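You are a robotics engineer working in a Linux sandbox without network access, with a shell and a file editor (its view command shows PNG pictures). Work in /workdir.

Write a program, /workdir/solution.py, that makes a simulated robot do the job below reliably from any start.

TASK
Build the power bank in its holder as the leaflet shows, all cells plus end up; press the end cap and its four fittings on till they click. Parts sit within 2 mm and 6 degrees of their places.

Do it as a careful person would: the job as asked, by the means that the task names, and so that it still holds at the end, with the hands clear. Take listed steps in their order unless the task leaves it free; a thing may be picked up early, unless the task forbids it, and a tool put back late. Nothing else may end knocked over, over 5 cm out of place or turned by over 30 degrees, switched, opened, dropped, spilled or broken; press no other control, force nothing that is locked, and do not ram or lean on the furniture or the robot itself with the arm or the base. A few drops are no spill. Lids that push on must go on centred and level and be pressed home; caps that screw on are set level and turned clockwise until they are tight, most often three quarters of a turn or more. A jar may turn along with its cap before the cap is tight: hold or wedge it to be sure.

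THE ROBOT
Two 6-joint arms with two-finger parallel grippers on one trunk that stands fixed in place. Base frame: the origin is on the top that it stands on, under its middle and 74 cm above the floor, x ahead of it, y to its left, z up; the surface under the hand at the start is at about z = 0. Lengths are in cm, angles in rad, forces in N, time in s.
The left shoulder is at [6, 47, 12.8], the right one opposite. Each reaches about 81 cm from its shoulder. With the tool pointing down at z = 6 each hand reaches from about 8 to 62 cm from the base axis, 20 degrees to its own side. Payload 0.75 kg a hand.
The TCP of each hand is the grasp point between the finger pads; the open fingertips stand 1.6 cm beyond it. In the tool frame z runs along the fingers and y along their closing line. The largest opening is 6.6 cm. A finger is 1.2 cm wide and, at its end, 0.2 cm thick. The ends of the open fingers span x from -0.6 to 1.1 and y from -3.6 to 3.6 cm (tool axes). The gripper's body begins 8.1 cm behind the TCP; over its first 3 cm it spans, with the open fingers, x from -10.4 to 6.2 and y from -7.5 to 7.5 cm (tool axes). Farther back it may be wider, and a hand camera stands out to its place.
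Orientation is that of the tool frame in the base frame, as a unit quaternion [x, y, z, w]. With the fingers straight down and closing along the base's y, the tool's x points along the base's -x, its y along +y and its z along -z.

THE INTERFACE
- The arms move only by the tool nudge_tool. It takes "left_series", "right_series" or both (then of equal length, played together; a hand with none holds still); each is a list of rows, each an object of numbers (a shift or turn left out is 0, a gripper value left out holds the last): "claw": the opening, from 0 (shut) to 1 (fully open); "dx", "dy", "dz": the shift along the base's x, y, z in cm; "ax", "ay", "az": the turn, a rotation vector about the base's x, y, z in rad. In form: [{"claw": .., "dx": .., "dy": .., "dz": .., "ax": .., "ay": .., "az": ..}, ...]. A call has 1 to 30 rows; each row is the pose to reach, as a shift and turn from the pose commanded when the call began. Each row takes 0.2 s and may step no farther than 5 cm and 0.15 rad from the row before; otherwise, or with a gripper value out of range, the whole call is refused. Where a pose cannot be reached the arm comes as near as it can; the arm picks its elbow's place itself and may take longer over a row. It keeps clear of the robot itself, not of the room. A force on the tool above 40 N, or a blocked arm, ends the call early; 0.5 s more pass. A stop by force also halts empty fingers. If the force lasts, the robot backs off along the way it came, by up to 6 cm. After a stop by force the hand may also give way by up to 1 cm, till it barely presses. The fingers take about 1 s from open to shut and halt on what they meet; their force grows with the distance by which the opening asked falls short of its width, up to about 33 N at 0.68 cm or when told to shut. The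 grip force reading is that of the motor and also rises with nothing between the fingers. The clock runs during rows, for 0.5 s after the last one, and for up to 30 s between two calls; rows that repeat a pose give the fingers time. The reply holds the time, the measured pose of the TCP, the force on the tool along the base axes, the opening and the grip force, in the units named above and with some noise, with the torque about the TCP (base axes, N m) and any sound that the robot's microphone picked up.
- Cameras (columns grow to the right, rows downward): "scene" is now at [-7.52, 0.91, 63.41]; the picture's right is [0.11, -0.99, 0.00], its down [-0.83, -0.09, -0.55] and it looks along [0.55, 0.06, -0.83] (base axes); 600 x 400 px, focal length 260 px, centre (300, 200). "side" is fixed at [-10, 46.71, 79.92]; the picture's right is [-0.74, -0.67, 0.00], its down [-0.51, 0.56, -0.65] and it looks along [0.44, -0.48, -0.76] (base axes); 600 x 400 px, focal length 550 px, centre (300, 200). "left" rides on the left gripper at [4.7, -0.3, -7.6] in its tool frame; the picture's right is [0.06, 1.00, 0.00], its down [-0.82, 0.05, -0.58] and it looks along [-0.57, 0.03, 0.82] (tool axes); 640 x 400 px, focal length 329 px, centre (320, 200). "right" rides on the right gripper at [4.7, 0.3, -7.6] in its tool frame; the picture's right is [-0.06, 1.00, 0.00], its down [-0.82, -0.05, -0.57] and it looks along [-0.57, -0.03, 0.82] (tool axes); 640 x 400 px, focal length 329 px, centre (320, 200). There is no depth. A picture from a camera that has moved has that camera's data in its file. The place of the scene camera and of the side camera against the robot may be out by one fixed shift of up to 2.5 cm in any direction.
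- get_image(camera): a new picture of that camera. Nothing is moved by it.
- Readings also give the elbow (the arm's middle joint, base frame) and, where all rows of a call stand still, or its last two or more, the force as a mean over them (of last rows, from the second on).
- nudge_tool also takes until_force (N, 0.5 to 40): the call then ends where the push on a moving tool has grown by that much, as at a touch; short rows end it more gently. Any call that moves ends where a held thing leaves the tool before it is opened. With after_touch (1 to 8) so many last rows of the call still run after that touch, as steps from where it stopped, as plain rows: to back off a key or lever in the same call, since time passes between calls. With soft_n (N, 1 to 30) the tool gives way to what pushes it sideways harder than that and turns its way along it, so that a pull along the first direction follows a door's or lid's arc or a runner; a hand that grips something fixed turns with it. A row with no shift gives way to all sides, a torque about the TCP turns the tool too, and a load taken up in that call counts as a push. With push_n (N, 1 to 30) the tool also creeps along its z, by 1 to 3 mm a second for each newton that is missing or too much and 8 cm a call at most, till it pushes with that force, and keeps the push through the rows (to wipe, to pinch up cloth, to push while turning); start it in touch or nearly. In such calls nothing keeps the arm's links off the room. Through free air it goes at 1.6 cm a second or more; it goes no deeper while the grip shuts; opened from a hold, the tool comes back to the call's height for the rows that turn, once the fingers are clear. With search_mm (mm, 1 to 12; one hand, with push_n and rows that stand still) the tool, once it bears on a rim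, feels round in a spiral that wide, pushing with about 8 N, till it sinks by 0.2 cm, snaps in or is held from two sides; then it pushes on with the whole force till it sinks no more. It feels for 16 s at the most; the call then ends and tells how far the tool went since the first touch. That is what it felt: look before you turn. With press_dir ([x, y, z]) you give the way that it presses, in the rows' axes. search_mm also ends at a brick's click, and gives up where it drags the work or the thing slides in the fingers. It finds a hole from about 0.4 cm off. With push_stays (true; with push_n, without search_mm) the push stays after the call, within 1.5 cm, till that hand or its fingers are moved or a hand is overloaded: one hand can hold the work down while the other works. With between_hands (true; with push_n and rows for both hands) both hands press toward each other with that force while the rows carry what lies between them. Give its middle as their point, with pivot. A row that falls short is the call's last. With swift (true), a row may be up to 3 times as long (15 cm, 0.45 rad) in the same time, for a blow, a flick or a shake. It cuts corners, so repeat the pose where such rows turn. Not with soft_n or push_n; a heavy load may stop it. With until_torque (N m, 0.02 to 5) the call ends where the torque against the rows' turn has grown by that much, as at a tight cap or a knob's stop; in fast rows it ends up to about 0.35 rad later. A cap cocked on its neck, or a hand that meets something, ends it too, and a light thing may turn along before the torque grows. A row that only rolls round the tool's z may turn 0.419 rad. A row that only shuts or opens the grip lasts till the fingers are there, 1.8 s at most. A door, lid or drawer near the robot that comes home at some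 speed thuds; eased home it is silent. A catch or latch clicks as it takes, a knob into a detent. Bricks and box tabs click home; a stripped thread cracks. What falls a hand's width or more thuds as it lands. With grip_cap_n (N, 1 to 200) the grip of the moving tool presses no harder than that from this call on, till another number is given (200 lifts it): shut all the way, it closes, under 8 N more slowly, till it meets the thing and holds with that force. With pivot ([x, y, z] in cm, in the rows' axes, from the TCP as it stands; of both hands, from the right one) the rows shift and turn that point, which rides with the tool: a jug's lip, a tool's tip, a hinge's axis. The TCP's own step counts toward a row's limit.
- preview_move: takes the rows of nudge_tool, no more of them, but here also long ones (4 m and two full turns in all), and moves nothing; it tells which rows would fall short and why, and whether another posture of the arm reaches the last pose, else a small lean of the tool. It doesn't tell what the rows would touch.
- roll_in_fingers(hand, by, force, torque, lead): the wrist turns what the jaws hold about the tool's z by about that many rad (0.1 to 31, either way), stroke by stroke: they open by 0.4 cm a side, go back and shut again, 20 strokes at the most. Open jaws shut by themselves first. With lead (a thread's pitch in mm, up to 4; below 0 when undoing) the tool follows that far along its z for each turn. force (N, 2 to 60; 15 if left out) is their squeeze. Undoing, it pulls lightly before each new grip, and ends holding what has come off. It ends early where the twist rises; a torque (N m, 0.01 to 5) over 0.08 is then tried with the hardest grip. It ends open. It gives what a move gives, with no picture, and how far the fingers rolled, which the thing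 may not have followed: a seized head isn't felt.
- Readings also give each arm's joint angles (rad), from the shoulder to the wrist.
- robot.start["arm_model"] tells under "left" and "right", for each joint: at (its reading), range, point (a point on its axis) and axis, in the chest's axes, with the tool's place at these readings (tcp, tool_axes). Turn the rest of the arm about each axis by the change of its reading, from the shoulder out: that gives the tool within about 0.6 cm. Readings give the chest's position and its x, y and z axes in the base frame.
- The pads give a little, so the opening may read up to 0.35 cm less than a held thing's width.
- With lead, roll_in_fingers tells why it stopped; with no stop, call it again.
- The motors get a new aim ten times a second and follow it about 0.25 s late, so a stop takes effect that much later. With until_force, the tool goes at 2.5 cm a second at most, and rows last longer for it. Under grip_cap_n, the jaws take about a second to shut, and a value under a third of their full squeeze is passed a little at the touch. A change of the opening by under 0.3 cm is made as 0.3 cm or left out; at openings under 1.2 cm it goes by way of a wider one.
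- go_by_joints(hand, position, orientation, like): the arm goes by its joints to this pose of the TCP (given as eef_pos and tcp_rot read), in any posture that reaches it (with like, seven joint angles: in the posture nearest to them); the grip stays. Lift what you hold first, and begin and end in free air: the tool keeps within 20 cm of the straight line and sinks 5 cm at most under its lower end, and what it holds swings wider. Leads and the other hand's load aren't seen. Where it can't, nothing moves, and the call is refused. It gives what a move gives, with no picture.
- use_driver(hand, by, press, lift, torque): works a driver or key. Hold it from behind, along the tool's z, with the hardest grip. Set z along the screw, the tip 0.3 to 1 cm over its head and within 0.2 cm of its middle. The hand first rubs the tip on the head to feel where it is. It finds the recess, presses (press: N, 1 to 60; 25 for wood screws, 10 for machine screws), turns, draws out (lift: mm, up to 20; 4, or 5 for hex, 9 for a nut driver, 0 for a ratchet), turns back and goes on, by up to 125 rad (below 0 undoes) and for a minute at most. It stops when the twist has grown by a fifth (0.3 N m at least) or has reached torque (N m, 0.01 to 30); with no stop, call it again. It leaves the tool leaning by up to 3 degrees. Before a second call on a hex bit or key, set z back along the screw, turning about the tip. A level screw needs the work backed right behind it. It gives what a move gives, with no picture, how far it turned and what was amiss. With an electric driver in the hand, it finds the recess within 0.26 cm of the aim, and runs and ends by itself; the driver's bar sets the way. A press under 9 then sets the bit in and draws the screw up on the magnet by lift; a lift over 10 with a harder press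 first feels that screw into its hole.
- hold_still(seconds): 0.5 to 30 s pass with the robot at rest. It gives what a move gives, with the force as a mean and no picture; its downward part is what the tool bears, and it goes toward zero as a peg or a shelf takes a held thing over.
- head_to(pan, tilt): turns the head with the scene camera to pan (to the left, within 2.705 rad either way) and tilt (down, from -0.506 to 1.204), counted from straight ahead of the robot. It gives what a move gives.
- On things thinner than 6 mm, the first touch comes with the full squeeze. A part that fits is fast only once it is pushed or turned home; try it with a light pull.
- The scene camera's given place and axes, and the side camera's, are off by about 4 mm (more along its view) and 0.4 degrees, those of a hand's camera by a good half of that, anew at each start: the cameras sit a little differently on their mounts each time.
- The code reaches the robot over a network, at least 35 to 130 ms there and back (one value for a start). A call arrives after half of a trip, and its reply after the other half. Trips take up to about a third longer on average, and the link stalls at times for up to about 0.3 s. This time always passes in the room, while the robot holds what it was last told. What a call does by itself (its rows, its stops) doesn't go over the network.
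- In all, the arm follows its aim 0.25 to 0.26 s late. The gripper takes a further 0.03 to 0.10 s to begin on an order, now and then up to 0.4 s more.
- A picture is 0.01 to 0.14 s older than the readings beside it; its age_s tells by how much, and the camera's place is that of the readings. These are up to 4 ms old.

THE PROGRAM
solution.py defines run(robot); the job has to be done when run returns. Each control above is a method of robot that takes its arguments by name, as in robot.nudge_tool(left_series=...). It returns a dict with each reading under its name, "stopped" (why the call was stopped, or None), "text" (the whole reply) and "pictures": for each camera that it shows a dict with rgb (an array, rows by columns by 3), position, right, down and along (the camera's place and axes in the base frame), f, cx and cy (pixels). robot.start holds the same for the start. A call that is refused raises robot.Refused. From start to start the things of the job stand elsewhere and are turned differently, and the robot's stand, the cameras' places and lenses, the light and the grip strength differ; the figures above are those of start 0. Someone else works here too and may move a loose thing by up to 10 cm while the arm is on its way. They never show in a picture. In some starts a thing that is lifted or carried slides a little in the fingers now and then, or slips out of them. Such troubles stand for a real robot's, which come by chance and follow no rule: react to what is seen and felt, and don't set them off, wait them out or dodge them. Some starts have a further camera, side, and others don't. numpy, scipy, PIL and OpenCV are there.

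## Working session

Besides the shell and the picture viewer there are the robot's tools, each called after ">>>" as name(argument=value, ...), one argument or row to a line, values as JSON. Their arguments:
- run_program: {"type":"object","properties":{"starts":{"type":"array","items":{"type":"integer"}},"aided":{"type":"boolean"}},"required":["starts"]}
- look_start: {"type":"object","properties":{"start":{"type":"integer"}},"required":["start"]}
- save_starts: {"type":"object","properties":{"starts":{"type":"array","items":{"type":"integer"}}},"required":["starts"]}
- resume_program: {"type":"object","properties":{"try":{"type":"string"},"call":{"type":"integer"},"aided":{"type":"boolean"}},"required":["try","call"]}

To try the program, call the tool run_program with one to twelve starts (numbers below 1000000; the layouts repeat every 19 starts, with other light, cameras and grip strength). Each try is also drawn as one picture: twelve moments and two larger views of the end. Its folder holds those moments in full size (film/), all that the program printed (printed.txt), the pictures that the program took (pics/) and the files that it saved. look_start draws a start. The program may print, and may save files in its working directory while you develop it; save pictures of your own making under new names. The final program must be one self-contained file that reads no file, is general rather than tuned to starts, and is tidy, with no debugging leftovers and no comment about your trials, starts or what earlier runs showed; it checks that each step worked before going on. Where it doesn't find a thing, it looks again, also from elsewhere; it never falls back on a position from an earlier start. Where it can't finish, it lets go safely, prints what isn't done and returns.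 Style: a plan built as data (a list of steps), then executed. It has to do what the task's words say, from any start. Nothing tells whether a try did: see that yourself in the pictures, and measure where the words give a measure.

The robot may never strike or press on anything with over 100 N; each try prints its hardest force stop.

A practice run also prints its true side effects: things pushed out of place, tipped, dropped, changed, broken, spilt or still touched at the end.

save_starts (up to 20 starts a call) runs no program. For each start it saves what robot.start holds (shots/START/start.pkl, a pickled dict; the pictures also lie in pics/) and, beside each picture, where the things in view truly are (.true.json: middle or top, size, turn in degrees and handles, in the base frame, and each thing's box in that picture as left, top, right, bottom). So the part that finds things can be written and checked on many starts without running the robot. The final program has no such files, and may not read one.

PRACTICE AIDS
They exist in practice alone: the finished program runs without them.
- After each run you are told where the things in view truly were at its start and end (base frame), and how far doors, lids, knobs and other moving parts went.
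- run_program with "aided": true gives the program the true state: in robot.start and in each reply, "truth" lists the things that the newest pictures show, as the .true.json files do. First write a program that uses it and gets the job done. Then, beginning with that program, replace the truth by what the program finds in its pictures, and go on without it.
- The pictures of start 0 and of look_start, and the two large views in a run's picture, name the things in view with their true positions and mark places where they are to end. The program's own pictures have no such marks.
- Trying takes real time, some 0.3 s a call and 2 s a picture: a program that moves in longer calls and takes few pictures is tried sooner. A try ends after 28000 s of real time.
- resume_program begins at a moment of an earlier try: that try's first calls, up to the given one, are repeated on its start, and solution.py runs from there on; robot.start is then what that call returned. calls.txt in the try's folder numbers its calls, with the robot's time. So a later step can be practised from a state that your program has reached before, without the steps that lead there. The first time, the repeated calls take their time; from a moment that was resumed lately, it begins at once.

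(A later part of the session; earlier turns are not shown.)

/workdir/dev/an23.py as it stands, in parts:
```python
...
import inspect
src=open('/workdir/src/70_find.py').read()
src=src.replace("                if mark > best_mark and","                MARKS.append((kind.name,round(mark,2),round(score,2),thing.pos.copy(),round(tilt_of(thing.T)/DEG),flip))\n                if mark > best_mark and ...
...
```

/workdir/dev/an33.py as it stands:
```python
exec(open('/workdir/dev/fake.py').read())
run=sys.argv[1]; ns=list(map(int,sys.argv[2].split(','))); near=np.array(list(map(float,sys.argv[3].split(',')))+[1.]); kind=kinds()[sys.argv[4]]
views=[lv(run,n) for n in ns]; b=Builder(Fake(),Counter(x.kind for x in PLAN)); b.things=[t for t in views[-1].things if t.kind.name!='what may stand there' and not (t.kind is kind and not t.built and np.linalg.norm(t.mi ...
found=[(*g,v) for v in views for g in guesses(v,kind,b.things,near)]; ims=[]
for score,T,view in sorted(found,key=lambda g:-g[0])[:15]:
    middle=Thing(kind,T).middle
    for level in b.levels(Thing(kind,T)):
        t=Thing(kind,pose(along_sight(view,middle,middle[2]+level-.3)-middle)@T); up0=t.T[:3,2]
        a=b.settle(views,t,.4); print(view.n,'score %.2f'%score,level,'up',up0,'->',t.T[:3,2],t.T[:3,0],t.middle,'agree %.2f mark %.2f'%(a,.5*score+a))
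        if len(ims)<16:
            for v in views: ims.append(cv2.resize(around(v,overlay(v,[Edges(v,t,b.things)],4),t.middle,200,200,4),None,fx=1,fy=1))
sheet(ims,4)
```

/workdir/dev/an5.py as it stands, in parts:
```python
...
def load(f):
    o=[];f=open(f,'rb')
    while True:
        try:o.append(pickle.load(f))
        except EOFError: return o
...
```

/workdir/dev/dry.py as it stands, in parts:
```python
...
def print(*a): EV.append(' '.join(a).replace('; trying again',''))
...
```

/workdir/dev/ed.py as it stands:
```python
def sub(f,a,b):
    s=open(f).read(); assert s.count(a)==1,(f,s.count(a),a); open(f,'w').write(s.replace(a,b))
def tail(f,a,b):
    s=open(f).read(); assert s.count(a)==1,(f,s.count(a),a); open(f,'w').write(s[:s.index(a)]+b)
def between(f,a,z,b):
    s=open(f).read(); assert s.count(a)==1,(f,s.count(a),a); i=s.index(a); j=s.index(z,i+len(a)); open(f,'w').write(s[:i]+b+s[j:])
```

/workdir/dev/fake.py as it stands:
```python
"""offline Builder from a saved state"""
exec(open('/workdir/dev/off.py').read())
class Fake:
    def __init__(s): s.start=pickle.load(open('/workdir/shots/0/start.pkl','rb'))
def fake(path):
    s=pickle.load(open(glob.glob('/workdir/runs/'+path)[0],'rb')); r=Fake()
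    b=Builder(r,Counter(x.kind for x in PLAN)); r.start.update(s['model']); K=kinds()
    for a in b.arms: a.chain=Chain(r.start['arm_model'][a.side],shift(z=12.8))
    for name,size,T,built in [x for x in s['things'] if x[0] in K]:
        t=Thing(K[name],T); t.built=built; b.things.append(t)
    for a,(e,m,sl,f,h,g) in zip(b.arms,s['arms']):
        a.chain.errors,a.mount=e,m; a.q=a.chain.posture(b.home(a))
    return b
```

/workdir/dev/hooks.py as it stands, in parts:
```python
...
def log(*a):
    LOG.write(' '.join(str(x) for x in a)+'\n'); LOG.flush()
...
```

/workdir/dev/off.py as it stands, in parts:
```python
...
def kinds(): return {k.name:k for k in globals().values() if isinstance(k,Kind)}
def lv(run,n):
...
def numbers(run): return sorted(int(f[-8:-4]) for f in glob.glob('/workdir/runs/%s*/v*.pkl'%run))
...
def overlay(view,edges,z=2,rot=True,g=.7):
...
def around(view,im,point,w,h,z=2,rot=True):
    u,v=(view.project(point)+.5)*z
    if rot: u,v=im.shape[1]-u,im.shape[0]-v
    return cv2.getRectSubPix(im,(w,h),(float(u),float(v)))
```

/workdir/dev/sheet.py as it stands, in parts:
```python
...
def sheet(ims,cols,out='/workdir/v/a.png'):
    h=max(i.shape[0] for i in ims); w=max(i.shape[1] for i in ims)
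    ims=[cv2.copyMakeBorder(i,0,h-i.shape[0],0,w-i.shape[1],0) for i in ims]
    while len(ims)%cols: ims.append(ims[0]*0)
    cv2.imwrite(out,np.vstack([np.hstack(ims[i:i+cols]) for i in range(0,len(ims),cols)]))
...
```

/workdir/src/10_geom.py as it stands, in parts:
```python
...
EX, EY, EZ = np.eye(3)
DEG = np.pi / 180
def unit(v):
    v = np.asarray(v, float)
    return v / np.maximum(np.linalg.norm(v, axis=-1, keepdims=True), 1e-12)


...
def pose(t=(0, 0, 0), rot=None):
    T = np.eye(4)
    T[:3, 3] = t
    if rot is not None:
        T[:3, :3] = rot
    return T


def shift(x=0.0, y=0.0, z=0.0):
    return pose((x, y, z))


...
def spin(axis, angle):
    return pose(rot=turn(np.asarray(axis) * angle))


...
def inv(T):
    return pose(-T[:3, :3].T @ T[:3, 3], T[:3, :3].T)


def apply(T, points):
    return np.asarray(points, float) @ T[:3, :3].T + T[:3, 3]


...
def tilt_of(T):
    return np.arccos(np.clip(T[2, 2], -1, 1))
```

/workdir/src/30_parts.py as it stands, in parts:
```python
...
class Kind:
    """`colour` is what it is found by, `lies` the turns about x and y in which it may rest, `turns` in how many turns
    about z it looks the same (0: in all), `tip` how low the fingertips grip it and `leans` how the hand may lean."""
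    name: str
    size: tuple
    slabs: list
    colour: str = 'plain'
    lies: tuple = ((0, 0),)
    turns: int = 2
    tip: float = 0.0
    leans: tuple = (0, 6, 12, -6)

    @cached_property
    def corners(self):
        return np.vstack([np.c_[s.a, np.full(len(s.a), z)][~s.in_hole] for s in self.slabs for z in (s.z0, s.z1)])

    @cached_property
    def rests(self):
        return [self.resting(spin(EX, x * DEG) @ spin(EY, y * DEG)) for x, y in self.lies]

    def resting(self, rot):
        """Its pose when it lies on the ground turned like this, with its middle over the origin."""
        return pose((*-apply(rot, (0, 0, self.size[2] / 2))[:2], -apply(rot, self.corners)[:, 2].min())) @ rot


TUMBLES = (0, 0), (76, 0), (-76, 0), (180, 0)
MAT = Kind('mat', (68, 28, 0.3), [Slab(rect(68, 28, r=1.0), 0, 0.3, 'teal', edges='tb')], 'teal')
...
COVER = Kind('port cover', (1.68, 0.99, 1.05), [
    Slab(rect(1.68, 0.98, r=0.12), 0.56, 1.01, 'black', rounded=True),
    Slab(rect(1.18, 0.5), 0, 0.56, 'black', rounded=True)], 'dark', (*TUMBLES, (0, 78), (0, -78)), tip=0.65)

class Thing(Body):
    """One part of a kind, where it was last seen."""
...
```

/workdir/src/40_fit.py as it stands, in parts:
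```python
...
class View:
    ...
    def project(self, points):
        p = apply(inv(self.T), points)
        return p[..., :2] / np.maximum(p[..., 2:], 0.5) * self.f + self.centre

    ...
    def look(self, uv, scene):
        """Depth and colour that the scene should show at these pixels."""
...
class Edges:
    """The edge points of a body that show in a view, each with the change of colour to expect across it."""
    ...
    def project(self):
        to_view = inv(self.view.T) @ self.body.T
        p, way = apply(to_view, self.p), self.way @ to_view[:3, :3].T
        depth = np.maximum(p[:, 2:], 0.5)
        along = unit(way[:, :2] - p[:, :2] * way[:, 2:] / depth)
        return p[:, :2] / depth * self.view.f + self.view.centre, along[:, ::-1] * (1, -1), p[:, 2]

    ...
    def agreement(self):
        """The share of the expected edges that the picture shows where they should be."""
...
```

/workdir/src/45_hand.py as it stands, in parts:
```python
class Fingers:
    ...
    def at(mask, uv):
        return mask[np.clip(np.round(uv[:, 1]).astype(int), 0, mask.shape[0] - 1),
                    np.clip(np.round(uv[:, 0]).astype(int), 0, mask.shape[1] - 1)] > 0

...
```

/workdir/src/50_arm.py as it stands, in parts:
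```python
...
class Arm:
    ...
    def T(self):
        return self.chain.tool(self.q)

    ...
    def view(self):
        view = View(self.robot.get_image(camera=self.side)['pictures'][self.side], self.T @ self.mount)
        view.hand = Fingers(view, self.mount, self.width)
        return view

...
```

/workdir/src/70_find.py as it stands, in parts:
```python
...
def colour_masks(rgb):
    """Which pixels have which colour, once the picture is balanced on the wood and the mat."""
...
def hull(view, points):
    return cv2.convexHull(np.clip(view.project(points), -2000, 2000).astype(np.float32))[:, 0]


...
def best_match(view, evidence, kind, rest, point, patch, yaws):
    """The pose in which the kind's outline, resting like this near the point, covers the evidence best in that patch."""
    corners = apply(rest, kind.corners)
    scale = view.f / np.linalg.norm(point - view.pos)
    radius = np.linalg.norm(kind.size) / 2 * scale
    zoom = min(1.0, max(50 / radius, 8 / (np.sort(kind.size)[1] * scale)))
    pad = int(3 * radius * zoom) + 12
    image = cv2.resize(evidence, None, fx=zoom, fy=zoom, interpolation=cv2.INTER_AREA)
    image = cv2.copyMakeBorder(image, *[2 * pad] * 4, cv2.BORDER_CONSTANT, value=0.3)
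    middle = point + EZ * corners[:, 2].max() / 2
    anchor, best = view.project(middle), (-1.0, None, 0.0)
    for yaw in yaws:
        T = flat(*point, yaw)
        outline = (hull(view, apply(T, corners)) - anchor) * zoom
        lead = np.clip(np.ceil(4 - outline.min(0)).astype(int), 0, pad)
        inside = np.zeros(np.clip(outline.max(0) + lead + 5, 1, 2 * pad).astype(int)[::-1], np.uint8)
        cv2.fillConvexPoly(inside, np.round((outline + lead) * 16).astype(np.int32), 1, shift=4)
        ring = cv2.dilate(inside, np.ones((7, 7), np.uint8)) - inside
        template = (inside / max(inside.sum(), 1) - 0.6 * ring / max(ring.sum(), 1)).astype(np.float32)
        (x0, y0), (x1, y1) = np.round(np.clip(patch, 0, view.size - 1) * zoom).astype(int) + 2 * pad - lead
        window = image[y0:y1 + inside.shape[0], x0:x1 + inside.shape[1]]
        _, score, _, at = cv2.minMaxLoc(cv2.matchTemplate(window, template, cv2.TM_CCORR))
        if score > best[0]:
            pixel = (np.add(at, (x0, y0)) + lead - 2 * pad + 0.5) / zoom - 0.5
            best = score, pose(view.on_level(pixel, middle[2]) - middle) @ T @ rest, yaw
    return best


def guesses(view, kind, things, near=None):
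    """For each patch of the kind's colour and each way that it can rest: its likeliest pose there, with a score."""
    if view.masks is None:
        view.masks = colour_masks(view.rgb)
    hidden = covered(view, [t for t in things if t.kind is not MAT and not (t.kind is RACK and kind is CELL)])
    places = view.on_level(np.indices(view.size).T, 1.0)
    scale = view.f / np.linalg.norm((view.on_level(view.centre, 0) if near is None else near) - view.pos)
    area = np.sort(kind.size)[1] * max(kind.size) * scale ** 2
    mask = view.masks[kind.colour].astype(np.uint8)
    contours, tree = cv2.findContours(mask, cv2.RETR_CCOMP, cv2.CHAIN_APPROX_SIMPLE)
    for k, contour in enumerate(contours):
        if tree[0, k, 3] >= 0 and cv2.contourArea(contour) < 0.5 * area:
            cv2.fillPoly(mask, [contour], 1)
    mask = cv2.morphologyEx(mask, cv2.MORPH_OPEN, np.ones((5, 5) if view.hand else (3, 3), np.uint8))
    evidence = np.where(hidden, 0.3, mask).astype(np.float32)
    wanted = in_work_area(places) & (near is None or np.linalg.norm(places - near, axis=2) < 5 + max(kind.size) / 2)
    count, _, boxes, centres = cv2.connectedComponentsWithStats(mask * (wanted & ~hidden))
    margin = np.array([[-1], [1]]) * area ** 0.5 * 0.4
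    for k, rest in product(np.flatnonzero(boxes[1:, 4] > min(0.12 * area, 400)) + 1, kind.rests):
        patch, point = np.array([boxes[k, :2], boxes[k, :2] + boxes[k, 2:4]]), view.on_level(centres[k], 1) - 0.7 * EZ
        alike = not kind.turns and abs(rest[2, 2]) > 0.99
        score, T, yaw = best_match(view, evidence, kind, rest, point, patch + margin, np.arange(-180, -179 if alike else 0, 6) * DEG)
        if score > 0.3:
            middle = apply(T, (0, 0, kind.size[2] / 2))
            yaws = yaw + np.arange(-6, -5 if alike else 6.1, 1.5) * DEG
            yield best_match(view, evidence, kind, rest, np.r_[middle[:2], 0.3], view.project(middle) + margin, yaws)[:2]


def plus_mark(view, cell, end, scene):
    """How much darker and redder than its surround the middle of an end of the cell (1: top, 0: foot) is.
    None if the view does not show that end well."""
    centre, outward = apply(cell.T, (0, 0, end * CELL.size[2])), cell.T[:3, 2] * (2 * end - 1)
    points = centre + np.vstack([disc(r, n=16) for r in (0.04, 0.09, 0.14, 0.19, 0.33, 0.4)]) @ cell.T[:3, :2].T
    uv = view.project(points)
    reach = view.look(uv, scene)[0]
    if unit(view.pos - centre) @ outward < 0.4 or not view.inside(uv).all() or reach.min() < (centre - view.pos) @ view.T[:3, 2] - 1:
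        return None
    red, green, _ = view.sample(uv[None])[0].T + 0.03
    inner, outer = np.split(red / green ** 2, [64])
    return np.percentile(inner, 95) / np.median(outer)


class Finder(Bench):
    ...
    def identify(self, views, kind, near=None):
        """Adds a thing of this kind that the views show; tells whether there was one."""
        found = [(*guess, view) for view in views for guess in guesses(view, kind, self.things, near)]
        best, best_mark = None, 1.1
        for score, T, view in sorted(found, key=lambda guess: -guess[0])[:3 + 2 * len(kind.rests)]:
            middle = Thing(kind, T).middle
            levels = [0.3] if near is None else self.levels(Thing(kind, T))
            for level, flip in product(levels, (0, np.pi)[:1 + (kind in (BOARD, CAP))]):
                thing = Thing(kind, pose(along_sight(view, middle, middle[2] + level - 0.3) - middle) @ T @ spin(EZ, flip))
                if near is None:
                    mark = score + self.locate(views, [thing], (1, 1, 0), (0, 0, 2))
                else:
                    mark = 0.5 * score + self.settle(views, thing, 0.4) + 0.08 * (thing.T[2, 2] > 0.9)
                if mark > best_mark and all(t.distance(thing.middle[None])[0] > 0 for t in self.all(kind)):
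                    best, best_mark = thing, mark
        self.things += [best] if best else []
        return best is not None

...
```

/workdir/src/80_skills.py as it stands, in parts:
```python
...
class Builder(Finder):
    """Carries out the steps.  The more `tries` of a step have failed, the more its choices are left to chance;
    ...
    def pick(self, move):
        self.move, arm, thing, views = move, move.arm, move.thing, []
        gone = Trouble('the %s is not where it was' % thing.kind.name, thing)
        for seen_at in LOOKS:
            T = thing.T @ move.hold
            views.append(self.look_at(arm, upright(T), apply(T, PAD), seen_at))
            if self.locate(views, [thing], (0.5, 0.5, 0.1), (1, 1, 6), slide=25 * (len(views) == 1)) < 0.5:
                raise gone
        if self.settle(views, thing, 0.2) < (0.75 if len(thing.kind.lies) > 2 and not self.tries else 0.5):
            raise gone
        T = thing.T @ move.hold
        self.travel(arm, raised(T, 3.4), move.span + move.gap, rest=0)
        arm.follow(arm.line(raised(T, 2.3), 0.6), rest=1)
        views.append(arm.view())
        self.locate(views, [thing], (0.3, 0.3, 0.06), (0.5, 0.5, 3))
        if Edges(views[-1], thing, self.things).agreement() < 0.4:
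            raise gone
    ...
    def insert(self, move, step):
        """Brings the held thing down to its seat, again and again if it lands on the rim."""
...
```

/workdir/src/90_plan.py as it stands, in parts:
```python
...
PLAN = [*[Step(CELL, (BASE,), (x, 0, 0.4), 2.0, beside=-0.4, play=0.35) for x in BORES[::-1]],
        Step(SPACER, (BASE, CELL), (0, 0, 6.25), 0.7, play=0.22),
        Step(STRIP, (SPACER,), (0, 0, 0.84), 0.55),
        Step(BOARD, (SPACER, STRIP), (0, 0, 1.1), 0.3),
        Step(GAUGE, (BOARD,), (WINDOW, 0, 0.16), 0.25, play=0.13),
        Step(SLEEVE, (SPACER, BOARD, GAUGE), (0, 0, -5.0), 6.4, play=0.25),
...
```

```bash
cd /workdir && cat > /tmp/e1.py <<'E'
import sys; sys.path.insert(0,'/workdir/dev')
from ed import *
f='src/30_parts.py'
sub(f,'''    @cached_property
    def corners(self):
        return np.vstack([np.c_[s.a, np.full(len(s.a), z)][~s.in_hole] for s in self.slabs for z in (s.z0, s.z1)])
''','''    @cached_property
    def pieces(self):
        """The outer corners of each slab."""
        return [np.vstack([np.c_[s.a, np.full(len(s.a), z)][~s.in_hole] for z in (s.z0, s.z1)]) for s in self.slabs]

    @cached_property
    def corners(self):
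        return np.vstack(self.pieces)

    @property
    def tumbles(self):
        return len(self.lies) > 2
''')
sub(f,"TUMBLES = (0, 0), (76, 0), (-76, 0), (180, 0)","TUMBLES = (0, 0), (65, 0), (-65, 0), (90, 0), (-90, 0), (180, 0)")
sub(f,"""'dark', (*TUMBLES, (0, 78), (0, -78)), tip=0.65)""","""'dark',
    (*TUMBLES, (0, 66), (0, -66), (0, 90), (0, -90)), tip=0.65)""")
f='src/70_find.py'
sub(f,'''        outline = (hull(view, apply(T, corners)) - anchor) * zoom
        lead = np.clip(np.ceil(4 - outline.min(0)).astype(int), 0, pad)
        inside = np.zeros(np.clip(outline.max(0) + lead + 5, 1, 2 * pad).astype(int)[::-1], np.uint8)
        cv2.fillConvexPoly(inside, np.round((outline + lead) * 16).astype(np.int32), 1, shift=4)
''','''        outlines = [(hull(view, apply(T @ rest, piece)) - anchor) * zoom for piece in pieces]
        lead = np.clip(np.ceil(4 - np.vstack(outlines).min(0)).astype(int), 0, pad)
        inside = np.zeros(np.clip(np.vstack(outlines).max(0) + lead + 5, 1, 2 * pad).astype(int)[::-1], np.uint8)
        for outline in outlines:
            cv2.fillConvexPoly(inside, np.round((outline + lead) * 16).astype(np.int32), 1, shift=4)
''')
sub(f,'''    corners = apply(rest, kind.corners)
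    scale =''','''    pieces = kind.pieces if kind.tumbles else [kind.corners]
    scale =''')
sub(f,"middle = point + EZ * corners[:, 2].max() / 2","middle = point + EZ * apply(rest, kind.corners)[:, 2].max() / 2")
sub('src/80_skills.py',"len(thing.kind.lies) > 2 and","thing.kind.tumbles and")
E
python3 /tmp/e1.py && cat > dev/an34.py <<'E'
"""replay every FOUND of a small fitting in the given runs with the current identify"""
exec(open('/workdir/dev/fake.py').read())
import re,time
only=sys.argv[1]=='t'
for run in sys.argv[2:]:
  for path in sorted(glob.glob('/workdir/runs/%s*/log.txt'%run)):
    r=path.split('/')[-2]; ex=None
    for line in open(path):
        m=re.match(r'EXAMINE \[(.*?)\] \w+ \[(\d+), (\d+)\]',line)
        if m: ex=(np.array(list(map(float,m[1].split()))),int(m[2]),int(m[3]))
        m=re.match(r'  FOUND (port cover|red button|yellow lens) \[(.*?)\] z \S+ tilt (\d+) yaw (\S+) (.*)',line)
        if m and ex and not (only and int(m[3])<20):
            kind=kinds()[m[1]]; at=np.array(list(map(float,m[2].split())))
            views=[lv(r+'/../'+r,n) for n in ex[1:]]; b=Builder(Fake(),Counter(x.kind for x in PLAN))
            later=[n for n in numbers(r+'/../'+r) if n>ex[2]]; th=lv(r+'/../'+r,later[0]).things
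            b.things=[t for t in th if t.kind.name!='what may stand there' and not (t.kind is kind and np.linalg.norm(t.middle-at)<1)]
            t0=time.time(); ok=b.identify(views,kind,ex[0]); t=b.things[-1]
            print(r,m[1],at,'tilt',m[3],m[5],'->',ok,t.middle,'tilt %.0f'%(tilt_of(t.T)/DEG),t.T[:3,2],['%.2f'%Edges(v,t,b.things).agreement() for v in views],'%.1fs'%(time.time()-t0))
E
python3 dev/an33.py 028_start76 1159,1161 19.65,4.17 'port cover' | cut -c1-200 | head -8; python3 dev/an34.py t 026 027 028
```

```text
1161 score 0.88 0.0 up [ 0.37 -0.83  0.41] -> [ 0.37 -0.84  0.39] [ 0.14 -0.37 -0.92] [19.71  4.47  0.86] agree 0.57 mark 1.01
1159 score 0.80 0.0 up [ 0.39 -0.82  0.41] -> [ 0.39 -0.85  0.36] [ 0.13 -0.34 -0.93] [19.73  4.42  0.85] agree 0.51 mark 0.92
1161 score 0.79 0.0 up [ 0.48 -0.88  0.  ] -> [ 0.5  -0.87  0.  ] [ 0. -0. -1.] [19.68  4.38  0.85] agree 0.55 mark 0.94
1161 score 0.79 0.0 up [0.69 0.73 0.  ] -> [0.61 0.79 0.  ] [-0. -0.  1.] [19.74  4.26  0.83] agree 0.66 mark 1.06
1159 score 0.69 0.0 up [-0.95 -0.31  0.  ] -> [-0.97 -0.24 -0.09] [ 0.09  0.01 -1.  ] [19.82  4.27  0.96] agree 0.68 mark 1.03
1161 score 0.69 0.0 up [ 0.91 -0.1   0.41] -> [ 0.89 -0.14  0.42] [-0.44 -0.08  0.9 ] [19.62  4.45  0.89] agree 0.49 mark 0.83
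1159 score 0.67 0.0 up [-0.97 -0.26  0.  ] -> [-0.98 -0.21 -0.  ] [ 0.21 -0.98 -0.  ] [19.97  3.87  0.49] agree 0.51 mark 0.85
1159 score 0.66 0.0 up [-0. -0. -1.] -> [ 0. -0. -1.] [ 0.22 -0.98  0.  ] [20.05  3.74  0.47] agree 0.41 mark 0.75
026_start38 port cover [19.55  4.44  0.9 ] tilt 80 ['0.85', '0.60'] -> True [19.71  4.36  0.87] tilt 90 [-1. -0.  0.] ['1.00', '0.93'] 1.7s
026_start39 port cover [13.75 12.12  0.72] tilt 78 ['0.80', '0.97'] -> True [13.74 12.12  0.74] tilt 94 [ 0.97  0.23 -0.07] ['0.76', '1.00'] 1.6s
027_start57 port cover [20.36  4.74  0.83] tilt 90 ['0.83', '0.65'] -> True [20.5   4.64  0.85] tilt 90 [-1.    0.02  0.  ] ['1.00', '0.97'] 1.4s
027_start58 red button [ 16.42 -10.94   0.74] tilt 80 ['0.85', '0.73'] -> True [ 16.45 -10.9    0.61] tilt 90 [-0.55  0.84 -0.  ] ['0.82', '0.92'] 1.0s
028_start76 port cover [19.66  4.23  0.87] tilt 80 ['0.83', '0.71'] -> True [19.83  4.35  0.86] tilt 90 [-1.  0.  0.] ['0.79', '1.00'] 1.7s
028_start76 port cover [19.7   4.4   0.85] tilt 79 ['0.62', '0.75'] -> True [19.82  4.34  1.  ] tilt 97 [-0.96 -0.23 -0.13] ['0.83', '0.90'] 1.6s
028_start89 port cover [20.76 -7.51  0.54] tilt 68 ['0.99', '0.96'] -> True [20.77 -7.49  0.51] tilt 63 [-0.87 -0.18  0.46] ['1.00', '1.00'] 1.3s
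```

```bash
cd /workdir && cat > /tmp/t4.py <<'E'
exec(open('/workdir/dev/fake.py').read())
run='028_start76'; near=np.array([19.79,4.29,.84]); ims=[]
T=pose(near)@spin(EZ,179*DEG)@spin(EY,90*DEG)@shift(z=-.525)
for n in (1159,1161,1617,1619):
    v=lv(run,n); t=Thing(COVER,T); m=colour_masks(v.rgb)
    ims.append(around(v,overlay(v,[Edges(v,t,[t],2.)],6,g=.5),near,250,250,6))
    im=cv2.rotate(cv2.resize(np.dstack([m['dark'],m['plain'],m['wood']]).astype(np.uint8)*255,None,fx=6,fy=6,interpolation=0),cv2.ROTATE_180); ims.append(around(v,im,near,250,250,6))
    print(n,np.linalg.norm(v.pos-near))
sheet(ims,4)
E
python3 /tmp/t4.py
```

```text
1159 25.334557371232428
1161 20.814575917442937
1617 28.09180273265941
1619 22.09438786435936
```

View /workdir/v/a.png

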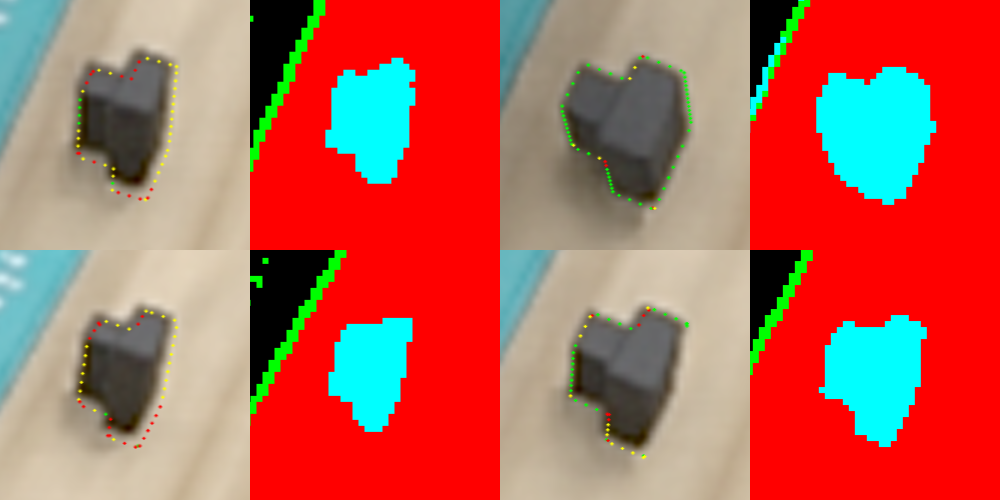

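```bash
cd /workdir && cat > /tmp/e2.py <<'E'
import sys; sys.path.insert(0,'/workdir/dev')
from ed import *
f='src/70_find.py'
between(f,"        alike = not kind.turns and abs(rest[2, 2]) > 0.99\n","\n\ndef plus_mark",'''        alike = not kind.turns and abs(rest[2, 2]) > 0.99
        for yaws in [[0.0]] if alike else np.split(np.arange(-180, 0, 6) * DEG, 3 if kind.tumbles else 1):
            score, T, yaw = best_match(view, evidence, kind, rest, point, patch + margin, yaws)
            if score > 0.3:
                middle = apply(T, (0, 0, kind.size[2] / 2))
                yaws = yaw + np.arange(-6, -5 if alike else 6.1, 1.5) * DEG
                yield best_match(view, evidence, kind, rest, np.r_[middle[:2], 0.3], view.project(middle) + margin, yaws)[:2]
''')
sub(f,'''        for score, T, view in sorted(found, key=lambda guess: -guess[0])[:3 + 2 * len(kind.rests)]:
            middle''','''        for score, T, view in sorted(found, key=lambda guess: -guess[0])[:3 + (5 if kind.tumbles else 2) * len(kind.rests)]:
            if 0.5 * score + 1.11 < best_mark:
                break
            middle''')
E
python3 /tmp/e2.py && cat > dev/an35.py <<'E'
"""identify from random pairs of stored views:  run kind x,y,z lastview"""
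exec(open('/workdir/dev/fake.py').read())
import time
run=sys.argv[1]; kind=kinds()[sys.argv[2]]; P=np.array(list(map(float,sys.argv[3].split(',')))); vs=[]
for n in numbers(run):
    d=pickle.load(open(glob.glob('/workdir/runs/%s*/v%04d.pkl'%(run,n))[0],'rb'))
    if d['side']=='scene' or n>int(sys.argv[4]) or n<30: continue
    p=apply(inv(d['T']),P)
    if p[2]>3 and p[2]<27 and abs(p[0]/p[2])<.8 and abs(p[1]/p[2])<.5:
        v=lv(run,n); uv=v.project(P)
        if not v.hand.at(cv2.dilate(v.hand.near,np.ones((41,41),np.uint8)),uv[None])[0] and v.held is None and v.look(uv[None],[t for t in v.things if t.kind.name!='what may stand there'])[0][0]>p[2]-2: vs.append(v)
rng=np.random.default_rng(0); pairs=[(a,b) for a in vs for b in vs if a.n<b.n and a.d['side']==b.d['side'] and unit(a.pos-P)@unit(b.pos-P)<.96]
for k in rng.permutation(len(pairs))[:int(sys.argv[5])]:
    views=list(pairs[k]); b=Builder(Fake(),Counter(x.kind for x in PLAN))
    b.things=[t for t in views[-1].things if t.kind.name!='what may stand there' and np.linalg.norm(t.middle-P)>1.2]
    b.things+=[Thing(kind,t.T) for t in views[0].things if t.kind is kind and not t.built and np.linalg.norm(t.middle-P)>1.2]
    t0=time.time(); ok=b.identify(views,kind,np.r_[P[:2],1]); t=b.things[-1]
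    print([v.n for v in views],ok,*((t.middle,'tilt %.0f'%(tilt_of(t.T)/DEG),t.T[:3,2],['%.2f'%Edges(v,t,b.things).agreement() for v in views]) if ok else ()),'%.1fs'%(time.time()-t0))
E
python3 dev/an33.py 028_start76 1159,1161 19.65,4.17 'port cover' | cut -c1-200 | head -15; python3 dev/an35.py 028_start76 'port cover' 19.79,4.29,.84 1700 16
```

```text
1161 score 0.89 0.0 up [ 0.37 -0.83  0.41] -> [ 0.37 -0.84  0.39] [ 0.14 -0.37 -0.92] [19.71  4.47  0.86] agree 0.57 mark 1.01
1161 score 0.88 0.0 up [ 0.37 -0.83  0.41] -> [ 0.37 -0.84  0.39] [ 0.14 -0.37 -0.92] [19.71  4.47  0.86] agree 0.57 mark 1.01
1159 score 0.80 0.0 up [ 0.39 -0.82  0.41] -> [ 0.39 -0.85  0.36] [ 0.13 -0.34 -0.93] [19.73  4.42  0.85] agree 0.51 mark 0.92
1159 score 0.80 0.0 up [ 0.39 -0.82  0.41] -> [ 0.39 -0.85  0.36] [ 0.13 -0.34 -0.93] [19.73  4.42  0.85] agree 0.51 mark 0.92
1161 score 0.80 0.0 up [0.45 0.89 0.  ] -> [0.35 0.94 0.  ] [-0. -0.  1.] [19.72  4.23  0.85] agree 0.75 mark 1.15
1161 score 0.79 0.0 up [ 0.48 -0.88  0.  ] -> [ 0.5  -0.87  0.  ] [ 0. -0. -1.] [19.68  4.38  0.85] agree 0.55 mark 0.94
1161 score 0.79 0.0 up [0.69 0.73 0.  ] -> [0.61 0.79 0.  ] [-0. -0.  1.] [19.74  4.26  0.83] agree 0.66 mark 1.06
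1161 score 0.78 0.0 up [ 0.31 -0.95  0.  ] -> [ 0.34 -0.94  0.01] [ 0.02 -0.01 -1.  ] [19.67  4.61  1.17] agree 0.53 mark 0.92
1161 score 0.77 0.0 up [-0.99  0.13  0.  ] -> [-1.    0.02  0.  ] [0. 0. 1.] [19.82  4.28  0.87] agree 0.99 mark 1.38
1161 score 0.77 0.0 up [-0.99 -0.13  0.  ] -> [-1. -0.  0.] [-0. -0. -1.] [19.82  4.28  0.87] agree 0.99 mark 1.38
1159 score 0.69 0.0 up [-0.95 -0.31  0.  ] -> [-0.97 -0.24 -0.09] [ 0.09  0.01 -1.  ] [19.82  4.27  0.96] agree 0.68 mark 1.03
1161 score 0.69 0.0 up [ 0.91 -0.1   0.41] -> [ 0.89 -0.14  0.42] [-0.44 -0.08  0.9 ] [19.62  4.45  0.89] agree 0.49 mark 0.83
1159 score 0.67 0.0 up [-0.97 -0.26  0.  ] -> [-0.98 -0.21 -0.  ] [ 0.21 -0.98 -0.  ] [19.97  3.87  0.49] agree 0.51 mark 0.85
1161 score 0.66 0.0 up [-0.5  -0.77  0.41] -> [-0.44 -0.75  0.49] [-0.3  -0.4  -0.87] [19.71  4.5   0.91] agree 0.36 mark 0.69
1159 score 0.66 0.0 up [-0. -0. -1.] -> [ 0. -0. -1.] [ 0.22 -0.98  0.  ] [20.05  3.74  0.47] agree 0.41 mark 0.75
[37, 1624] True [19.81  4.31  0.85] tilt 90 [-1.    0.03 -0.  ] ['0.68', '0.95'] 2.4s
[1159, 1161] True [19.82  4.28  0.87] tilt 90 [-1.    0.02  0.  ] ['0.84', '0.94'] 3.7s
[1110, 1152] True [19.77  4.26  0.84] tilt 90 [-1.    0.02 -0.  ] ['0.78', '0.99'] 1.5s
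[1154, 1374] True [19.86  4.32  0.85] tilt 90 [-1.    0.01 -0.  ] ['0.73', '1.00'] 3.3s
[1112, 1630] True [19.81  4.3   0.84] tilt 90 [-1.    0.03 -0.  ] ['0.92', '1.00'] 2.9s
[1495, 1503] True [19.83  4.3   0.84] tilt 90 [-1.    0.02 -0.  ] ['0.92', '1.00'] 3.1s
[324, 1636] True [19.79  4.26  0.85] tilt 90 [-1.    0.06 -0.  ] ['0.59', '0.96'] 2.9s
[1152, 1636] True [19.79  4.25  0.84] tilt 90 [-1.    0.04 -0.  ] ['1.00', '0.96'] 2.4s
[1501, 1636] True [19.8   4.26  0.85] tilt 90 [-1.    0.05 -0.  ] ['0.92', '0.96'] 3.2s
[1154, 1156] True [19.83  4.31  0.84] tilt 90 [-1. -0. -0.] ['1.00', '1.00'] 2.6s
[1503, 1636] True [19.8   4.27  0.85] tilt 90 [-1.    0.02 -0.  ] ['0.93', '0.96'] 3.5s
[1009, 1622] True [19.83  4.31  0.84] tilt 90 [-1. -0.  0.] ['0.64', '1.00'] 1.9s
[327, 1112] True [19.81  4.29  0.86] tilt 90 [-1.    0.03 -0.  ] ['0.82', '0.92'] 3.7s
[547, 1167] True [19.8   4.25  0.87] tilt 90 [-1.    0.04 -0.  ] ['0.76', '0.96'] 3.7s
[114, 517] True [19.97  4.24  0.85] tilt 90 [-0.99  0.13 -0.  ] ['0.35', '1.00'] 3.5s
[1154, 1167] True [19.79  4.23  0.84] tilt 90 [-1.    0.01 -0.  ] ['0.66', '0.96'] 2.8s
```

```bash
cd /workdir && python3 dev/an34.py a 028 | awk '{print}' | sed 's/028_start//' | cut -c1-170
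```

```text
76 red button [ 27.22 -20.55   0.89] tilt 0 ['0.94', '1.00'] -> True [ 27.22 -20.56   0.89] tilt 0 [-0. -0.  1.] ['0.94', '1.00'] 1.0s
76 yellow lens [22.87 -3.69  0.9 ] tilt 0 ['0.81', '0.95'] -> True [22.87 -3.69  0.9 ] tilt 0 [-0. -0.  1.] ['0.81', '0.95'] 1.3s
76 port cover [16.9  -0.93  0.56] tilt 0 ['0.59', '1.00'] -> True [16.9  -0.93  0.56] tilt 0 [ 0. -0.  1.] ['0.59', '1.00'] 0.9s
76 port cover [19.66  4.23  0.87] tilt 80 ['0.83', '0.71'] -> True [19.83  4.35  0.86] tilt 90 [-1.  0.  0.] ['0.79', '1.00'] 3.1s
76 port cover [19.7   4.4   0.85] tilt 79 ['0.62', '0.75'] -> True [19.82  4.34  1.  ] tilt 97 [-0.96 -0.23 -0.13] ['0.83', '0.90'] 3.5s
79 port cover [13.91 -1.09  0.84] tilt 0 ['0.96', '1.00'] -> True [13.91 -1.09  0.84] tilt 0 [-0. -0.  1.] ['0.96', '1.00'] 3.5s
79 port cover [ 13.33 -11.34   0.83] tilt 0 ['0.87', '1.00'] -> True [ 13.33 -11.34   0.83] tilt 0 [ 0. -0.  1.] ['0.87', '1.00'] 1.0s
79 red button [  2.64 -15.71   0.58] tilt 0 ['1.00', '1.00'] -> True [  2.64 -15.71   0.58] tilt 0 [-0. -0.  1.] ['1.00', '1.00'] 0.5s
79 yellow lens [ -0.53 -15.79   0.58] tilt 0 ['0.94', '1.00'] -> True [ -0.53 -15.79   0.58] tilt 0 [-0. -0.  1.] ['0.94', '1.00'] 0.5s
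81 yellow lens [ 18.24 -24.99   0.88] tilt 0 ['0.94', '1.00'] -> True [ 18.24 -24.99   0.88] tilt 0 [-0. -0.  1.] ['1.00', '1.00'] 1.0s
81 port cover [ 13.19 -17.44   0.53] tilt 0 ['0.37', '1.00'] -> True [ 13.19 -17.44   0.53] tilt 0 [-0. -0.  1.] ['0.37', '1.00'] 1.5s
81 port cover [  2.51 -17.5    0.52] tilt 0 ['0.73', '1.00'] -> True [  2.51 -17.5    0.52] tilt 0 [0. 0. 1.] ['0.73', '1.00'] 1.0s
81 red button [7.68 5.93 0.58] tilt 0 ['1.00', '1.00'] -> True [7.68 5.92 0.58] tilt 0 [0. 0. 1.] ['0.90', '1.00'] 0.9s
81 port cover [  5.   -12.     0.52] tilt 0 ['0.74', '1.00'] -> True [  5.   -12.     0.52] tilt 0 [-0.  0.  1.] ['0.74', '1.00'] 1.3s
85 port cover [ 21.72 -11.18   0.56] tilt 0 ['0.93', '1.00'] -> True [ 21.72 -11.18   0.56] tilt 0 [-0. -0.  1.] ['0.93', '1.00'] 0.8s
85 red button [24.63 -0.11  0.89] tilt 0 ['1.00', '1.00'] -> True [24.63 -0.1   0.88] tilt 0 [ 0. -0.  1.] ['1.00', '1.00'] 0.8s
85 yellow lens [ 13.59 -13.3    0.58] tilt 0 ['0.76', '0.89'] -> True [ 13.59 -13.3    0.58] tilt 0 [-0. -0.  1.] ['0.75', '0.95'] 1.9s
85 port cover [ 28.22 -20.79   0.84] tilt 0 ['0.94', '1.00'] -> True [ 28.22 -20.79   0.84] tilt 0 [-0. -0.  1.] ['0.94', '1.00'] 1.3s
87 red button [ 28.29 -23.36   0.89] tilt 0 ['0.81', '1.00'] -> True [ 28.28 -23.36   0.89] tilt 0 [-0. -0.  1.] ['0.81', '1.00'] 0.9s
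87 port cover [ 15.25 -12.12   0.52] tilt 0 ['0.83', '1.00'] -> True [ 15.25 -12.12   0.52] tilt 0 [ 0. -0.  1.] ['0.83', '1.00'] 0.8s
87 yellow lens [20.16 -1.58  0.75] tilt 2 ['0.94', '0.74'] -> True [20.19 -1.52  0.6 ] tilt 0 [ 0. -0.  1.] ['0.82', '0.65'] 1.9s
87 port cover [ 22.26 -26.53   0.81] tilt 0 ['0.82', '1.00'] -> True [ 22.26 -26.53   0.81] tilt 0 [0. 0. 1.] ['0.82', '1.00'] 3.4s
88 port cover [23.14 -3.82  0.83] tilt 0 ['0.89', '1.00'] -> True [23.14 -3.82  0.83] tilt 0 [-0. -0.  1.] ['0.89', '1.00'] 3.0s
88 yellow lens [23.41 -8.92  0.89] tilt 0 ['1.00', '1.00'] -> True [23.41 -8.92  0.89] tilt 0 [ 0. -0.  1.] ['1.00', '1.00'] 1.3s
88 port cover [ 24.01 -20.49   0.82] tilt 0 ['0.68', '1.00'] -> True [ 24.01 -20.49   0.82] tilt 0 [-0.  0.  1.] ['0.68', '1.00'] 2.0s
88 red button [ 9.5  -1.36  0.57] tilt 0 ['0.84', '0.89'] -> True [ 9.5  -1.36  0.57] tilt 0 [ 0. -0.  1.] ['0.84', '0.89'] 1.9s
89 port cover [20.76 -7.51  0.54] tilt 68 ['0.99', '0.96'] -> True [20.77 -7.49  0.51] tilt 63 [-0.87 -0.18  0.46] ['1.00', '1.00'] 3.2s
89 port cover [ 12.55 -19.15   0.52] tilt 0 ['0.74', '1.00'] -> True [ 12.55 -19.15   0.52] tilt 0 [-0.  0.  1.] ['0.74', '1.00'] 0.8s
89 yellow lens [19.01  7.16  0.57] tilt 0 ['0.83', '1.00'] -> True [19.01  7.15  0.57] tilt 0 [-0.  0.  1.] ['0.78', '1.00'] 1.1s
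89 red button [ 13.61 -10.53   0.6 ] tilt 0 ['0.89', '1.00'] -> True [ 13.61 -10.53   0.59] tilt 0 [-0. -0.  1.] ['0.94', '1.00'] 1.7s
90 port cover [ 27.22 -19.06   0.84] tilt 0 ['0.74', '0.96'] -> True [ 27.22 -19.06   0.84] tilt 0 [ 0. -0.  1.] ['0.74', '0.96'] 3.2s
90 red button [ 29.01 -23.67   0.89] tilt 0 ['0.65', '1.00'] -> True [ 29.01 -23.67   0.89] tilt 0 [-0.  0.  1.] ['0.82', '1.00'] 0.4s
90 yellow lens [25.04 -9.89  0.89] tilt 0 ['1.00', '1.00'] -> True [25.03 -9.88  0.89] tilt 0 [-0. -0.  1.] ['1.00', '1.00'] 1.1s
90 port cover [24.06 -4.19  0.83] tilt 0 ['0.94', '1.00'] -> True [24.06 -4.19  0.83] tilt 0 [0. 0. 1.] ['0.94', '1.00'] 2.8s
91 yellow lens [23.49 -8.42  0.89] tilt 0 ['0.81', '0.94'] -> True [23.49 -8.42  0.89] tilt 0 [-0. -0.  1.] ['0.75', '1.00'] 1.3s
91 red button [ 27.44 -17.45   0.88] tilt 0 ['0.72', '1.00'] -> True [ 27.44 -17.46   0.88] tilt 0 [-0. -0.  1.] ['0.72', '1.00'] 1.0s
91 port cover [14.56 -0.85  0.54] tilt 0 ['0.82', '1.00'] -> True [14.56 -0.85  0.54] tilt 0 [-0. -0.  1.] ['0.82', '1.00'] 1.1s
91 port cover [ 12.36 -19.53   0.51] tilt 0 ['0.79', '1.00'] -> True [ 12.36 -19.53   0.51] tilt 0 [-0.  0.  1.] ['0.79', '1.00'] 1.5s
92 red button [20.4  -8.27  0.61] tilt 0 ['0.82', '1.00'] -> True [20.4  -8.27  0.6 ] tilt 0 [-0. -0.  1.] ['0.84', '1.00'] 1.8s
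92 yellow lens [18.89  5.43  0.59] tilt 0 ['0.74', '1.00'] -> True [18.89  5.43  0.59] tilt 0 [-0.  0.  1.] ['0.70', '1.00'] 0.9s
92 port cover [ 23.71 -25.38   0.83] tilt 0 ['1.00', '1.00'] -> True [ 23.71 -25.38   0.83] tilt 0 [0. 0. 1.] ['1.00', '1.00'] 0.8s
92 port cover [ 23.55 -21.25   0.83] tilt 0 ['0.90', '0.91'] -> True [ 23.55 -21.25   0.83] tilt 0 [-0. -0.  1.] ['0.90', '0.91'] 4.1s
93 port cover [ 11.12 -19.4    0.53] tilt 0 ['0.89', '1.00'] -> True [ 11.12 -19.4    0.53] tilt 0 [-0.  0.  1.] ['0.89', '1.00'] 2.6s
93 red button [ 14.27 -23.62   0.87] tilt 0 ['1.00', '1.00'] -> True [ 14.27 -23.62   0.87] tilt 0 [-0. -0.  1.] ['1.00', '1.00'] 0.7s
93 port cover [ 11.33 -14.73   0.82] tilt 0 ['0.95', '1.00'] -> True [ 11.33 -14.73   0.82] tilt 0 [-0.  0.  1.] ['0.95', '1.00'] 3.3s
93 yellow lens [ 15.95 -17.35   0.88] tilt 0 ['1.00', '0.94'] -> True [ 15.95 -17.35   0.88] tilt 0 [-0. -0.  1.] ['1.00', '0.89'] 1.2s
94 port cover [21.96  2.88  0.82] tilt 0 ['0.95', '1.00'] -> True [21.96  2.88  0.82] tilt 0 [-0.  0.  1.] ['0.95', '1.00'] 1.8s
94 yellow lens [12.17 -1.28  0.59] tilt 0 ['0.80', '1.00'] -> True [12.17 -1.28  0.59] tilt 0 [-0. -0.  1.] ['0.79', '1.00'] 1.8s
94 port cover [ 20.67 -11.07   0.55] tilt 0 ['0.95', '1.00'] -> True [ 20.67 -11.07   0.55] tilt 0 [-0.  0.  1.] ['0.95', '1.00'] 1.5s
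94 red button [15.78  6.57  0.57] tilt 0 ['0.88', '1.00'] -> True [15.78  6.57  0.57] tilt 0 [-0.  0.  1.] ['0.83', '1.00'] 1.8s
94 yellow lens [17.95 -1.3   0.59] tilt 0 ['0.89', '0.95'] -> True [17.94 -1.3   0.59] tilt 0 [-0. -0.  1.] ['0.89', '0.95'] 2.1s
```

```bash
cd /workdir && grep -n "STEP 12" -A75 runs/028_start81/log.txt | grep -v locate | cut -c1-190; grep -h "tips in part\|PRESS\|STEP 1[1-5]" runs/028_start*/log.txt | grep -A4 "STEP 1[1-5]" | grep "PRESS" | awk '{print $2,$5}' | sort -n | uniq -c
```

```text
779:STEP 12 red button 814 time 1391 cpu 106
780- PICK 814 red button right [7.68 5.93 0.58] tilt 0 gap 1.4 tool z [ 0. -0. -1.]
786-   creep 823 T z 3.79 err [1.3 1.3 2.2] mm [ 0.2 -0.4 -0. ] deg F [0.9, 4.6, 4.5]
787-   creep 824   z 3.09 err [ 0.  -0.2 -0. ] mm [ 0.4 -0.4  0.1] deg F [1.2, 4.9, 5.7]
788-   creep 825 T z 2.54 err [-1.2  0.1 -1.4] mm [-0.   0.1  0. ] deg F [-0.9, -10.2, 2.4]
789-   creep 826   z 2.09 err [-0.5 -0.4 -0.5] mm [0.2 0.5 0.3] deg F [-0.2, 10.7, 3.0]
790-  jaws [-0.  -0.   0.1] mm [ 0.   0.2 -0.1] deg w 1.06
791-  grip 830 True agree 1.00 moved [0.  0.  0.1] mm [-0.  0. -0.] deg w 1.06
792-  tips in part [0.58 0.58]
793-  grip 832 True agree 1.00 moved [-0.1 -0.  -0.2] mm [ 0.  -0.2  0. ] deg w 1.06
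795-  grip 834 True agree 0.69 moved [0.2 0.1 0.2] mm [-0.   0.2  0. ] deg w 1.06
797-  grip 837 True agree 0.89 moved [-0.2 -0.  -0.3] mm [ 0.  -0.3  0. ] deg w 1.06
799-   creep 838 T z 13.89 err [-0.6  2.4  1.7] mm [0.7 0.1 0.1] deg F [1.0, 3.6, 6.5]
800-   creep 839 T z 13.49 err [ 1.   0.6 -0.2] mm [-0.  -0.3 -0.2] deg F [0.3, 4.4, 4.9]
801-   creep 840   z 13.19 err [ 0.2 -0.5  0.2] mm [-0.3 -0.3 -0. ] deg F [2.1, 3.3, 5.9]
802-   creep 841   z 12.94 err [-0.  -0.1 -0.2] mm [-0.1 -0.3 -0. ] deg F [1.9, 4.0, 6.3]
803-   creep 842   z 12.69 err [-0.1 -0.   0.2] mm [-0.3 -0.3  0.1] deg F [2.3, 3.2, 6.6]
804-   creep 843   z 12.51 err [ 0.1 -0.1 -0.5] mm [-0.2 -0.3  0.1] deg F [1.2, 3.2, 5.6]
805-   creep 844   z 12.26 err [-0.2 -0.1  0.6] mm [-0.2 -0.3  0.1] deg F [1.7, 2.8, 5.7]
806-   creep 845   z 12.12 err [-0.1 -0.  -0.2] mm [-0.2 -0.3  0.1] deg F [0.7, 2.6, 5.2]
807-   creep 846   z 11.90 err [-0.   0.3  1. ] mm [-0.1 -0.3 -0. ] deg F [1.1, 4.4, 9.2]
808-   creep 847   z 11.79 err [0.3 0.4 1.5] mm [-0.2 -0.3 -0. ] deg F [1.4, 5.9, 12.1]
809-   creep 848   z 11.75 err [0.4 0.6 1.8] mm [ 0.2 -0.3 -0. ] deg F [4.3, 9.4, 16.6]
810-  SINK 848 from [-0.1 -0.   7.7] mm [-0.3 -0.3  0.1] deg rests -0.01 owed 0.43 now [ 0.4  0.6 -0.1] mm [ 0.2 -0.3 -0. ] deg
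811-   call 855 {} {'stopped': 'stopped in row 1 (right hand): the force on the tool passed its limit at 40 N (the readings are from after the stop); the commanded pose is now the measured o
812-  PRESS 6 steps, clicked False [-0.8 -0.4  0.1] mm [ 0.4 -0.4 -0. ] deg
813-  jaws [0.1 0.2 0.2] mm [-0.  0. -0.] deg w 2.05
819-RESULT red button True [ 0.1 -0.3  0.3] mm [-0.5  0.  -0. ] deg
820- PUSHHOME 862
821-   creep 864 T z 14.07 err [-0.1  1.2  2. ] mm [0.2 0.2 0.1] deg F [1.0, 3.4, 6.5]
822-   creep 865   z 13.57 err [ 0.2  0.9 -0.7] mm [0.4 0.2 0.1] deg F [0.1, 4.5, 6.4]
823-   creep 866   z 13.07 err [ 0.2 -0.6 -0.3] mm [0.2 0.2 0.1] deg F [0.8, 3.3, 4.5]
824-   creep 867   z 12.84 err [ 0.2 -0.3  0.5] mm [0.2 0.2 0.1] deg F [0.9, 3.7, 6.1]
825-   creep 868   z 12.69 err [-0.3  0.   0.4] mm [0.4 0.2 0.1] deg F [1.7, 1.0, 6.6]
826-   call 869 {} {'heard': 'snap'} F [0.8, 4.1, 9.5]
827-   creep 869   z 12.53 err [0.2 0.  0.9] mm [0.4 0.2 0.1] deg F [0.8, 4.1, 9.5]
828-   creep 870   z 12.42 err [0.4 0.3 1.9] mm [0.5 0.1 0.1] deg F [2.1, 5.0, 14.2]
829-   creep 871   z 12.40 err [0.6 0.6 1.9] mm [0.6 0.1 0.1] deg F [4.0, 7.4, 18.2]
830-  SINK 871 from [ 0.2 -0.6  5.7] mm [0.2 0.2 0.1] deg rests 0.12 owed 0.46 now [0.6 0.6 1.2] mm [0.6 0.1 0.1] deg
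831-  PRESS -1 steps, clicked True [0. 0. 0.] mm [0. 0. 0.] deg
837-RESULT red button True [-0.1 -0.3 -0.8] mm [-0.7 -0.3 -0.1] deg
838-SAVED s12.pkl call 877
839-STEP 13 yellow lens 877 time 1492 cpu 111
840- PICK 877 yellow lens right [ 18.24 -24.99   0.88] tilt 0 gap 1.4 tool z [ 0.  0. -1.]
846-   creep 885 T z 4.19 err [ 0.5 -0.7  0.2] mm [ 0.2 -0.3 -0. ] deg F [1.0, 0.9, 6.7]
847-   creep 886   z 3.49 err [-0.1  1.   0.3] mm [ 0.2 -0.5  0.4] deg F [1.6, 1.9, 7.3]
848-   creep 887 T z 2.94 err [-1.1  0.2 -0.6] mm [-0.   0.4 -0.1] deg F [-0.1, 1.6, 6.2]
849-   creep 888   z 2.49 err [-0.3  0.4 -0.1] mm [-0.1  0.5 -0.2] deg F [0.0, 2.1, 7.0]
850-  jaws [ 0.4 -0.5  0.1] mm [-0.2  0.  -0. ] deg w 1.06
851-  grip 892 True agree 1.00 moved [-0.5 -0.  -0.6] mm [ 0.  -0.7  0. ] deg w 1.06
852-  tips in part [0.6  0.58]
853-  grip 894 True agree 1.00 moved [-0.2  0.   0.3] mm [-0.   0.3 -0. ] deg w 1.06
     14 -1 True
     12 1 True
     11 2 True
      4 3 True
      8 4 True
      7 5 True
      1 6 False
      3 6 True
      1 11 False
```

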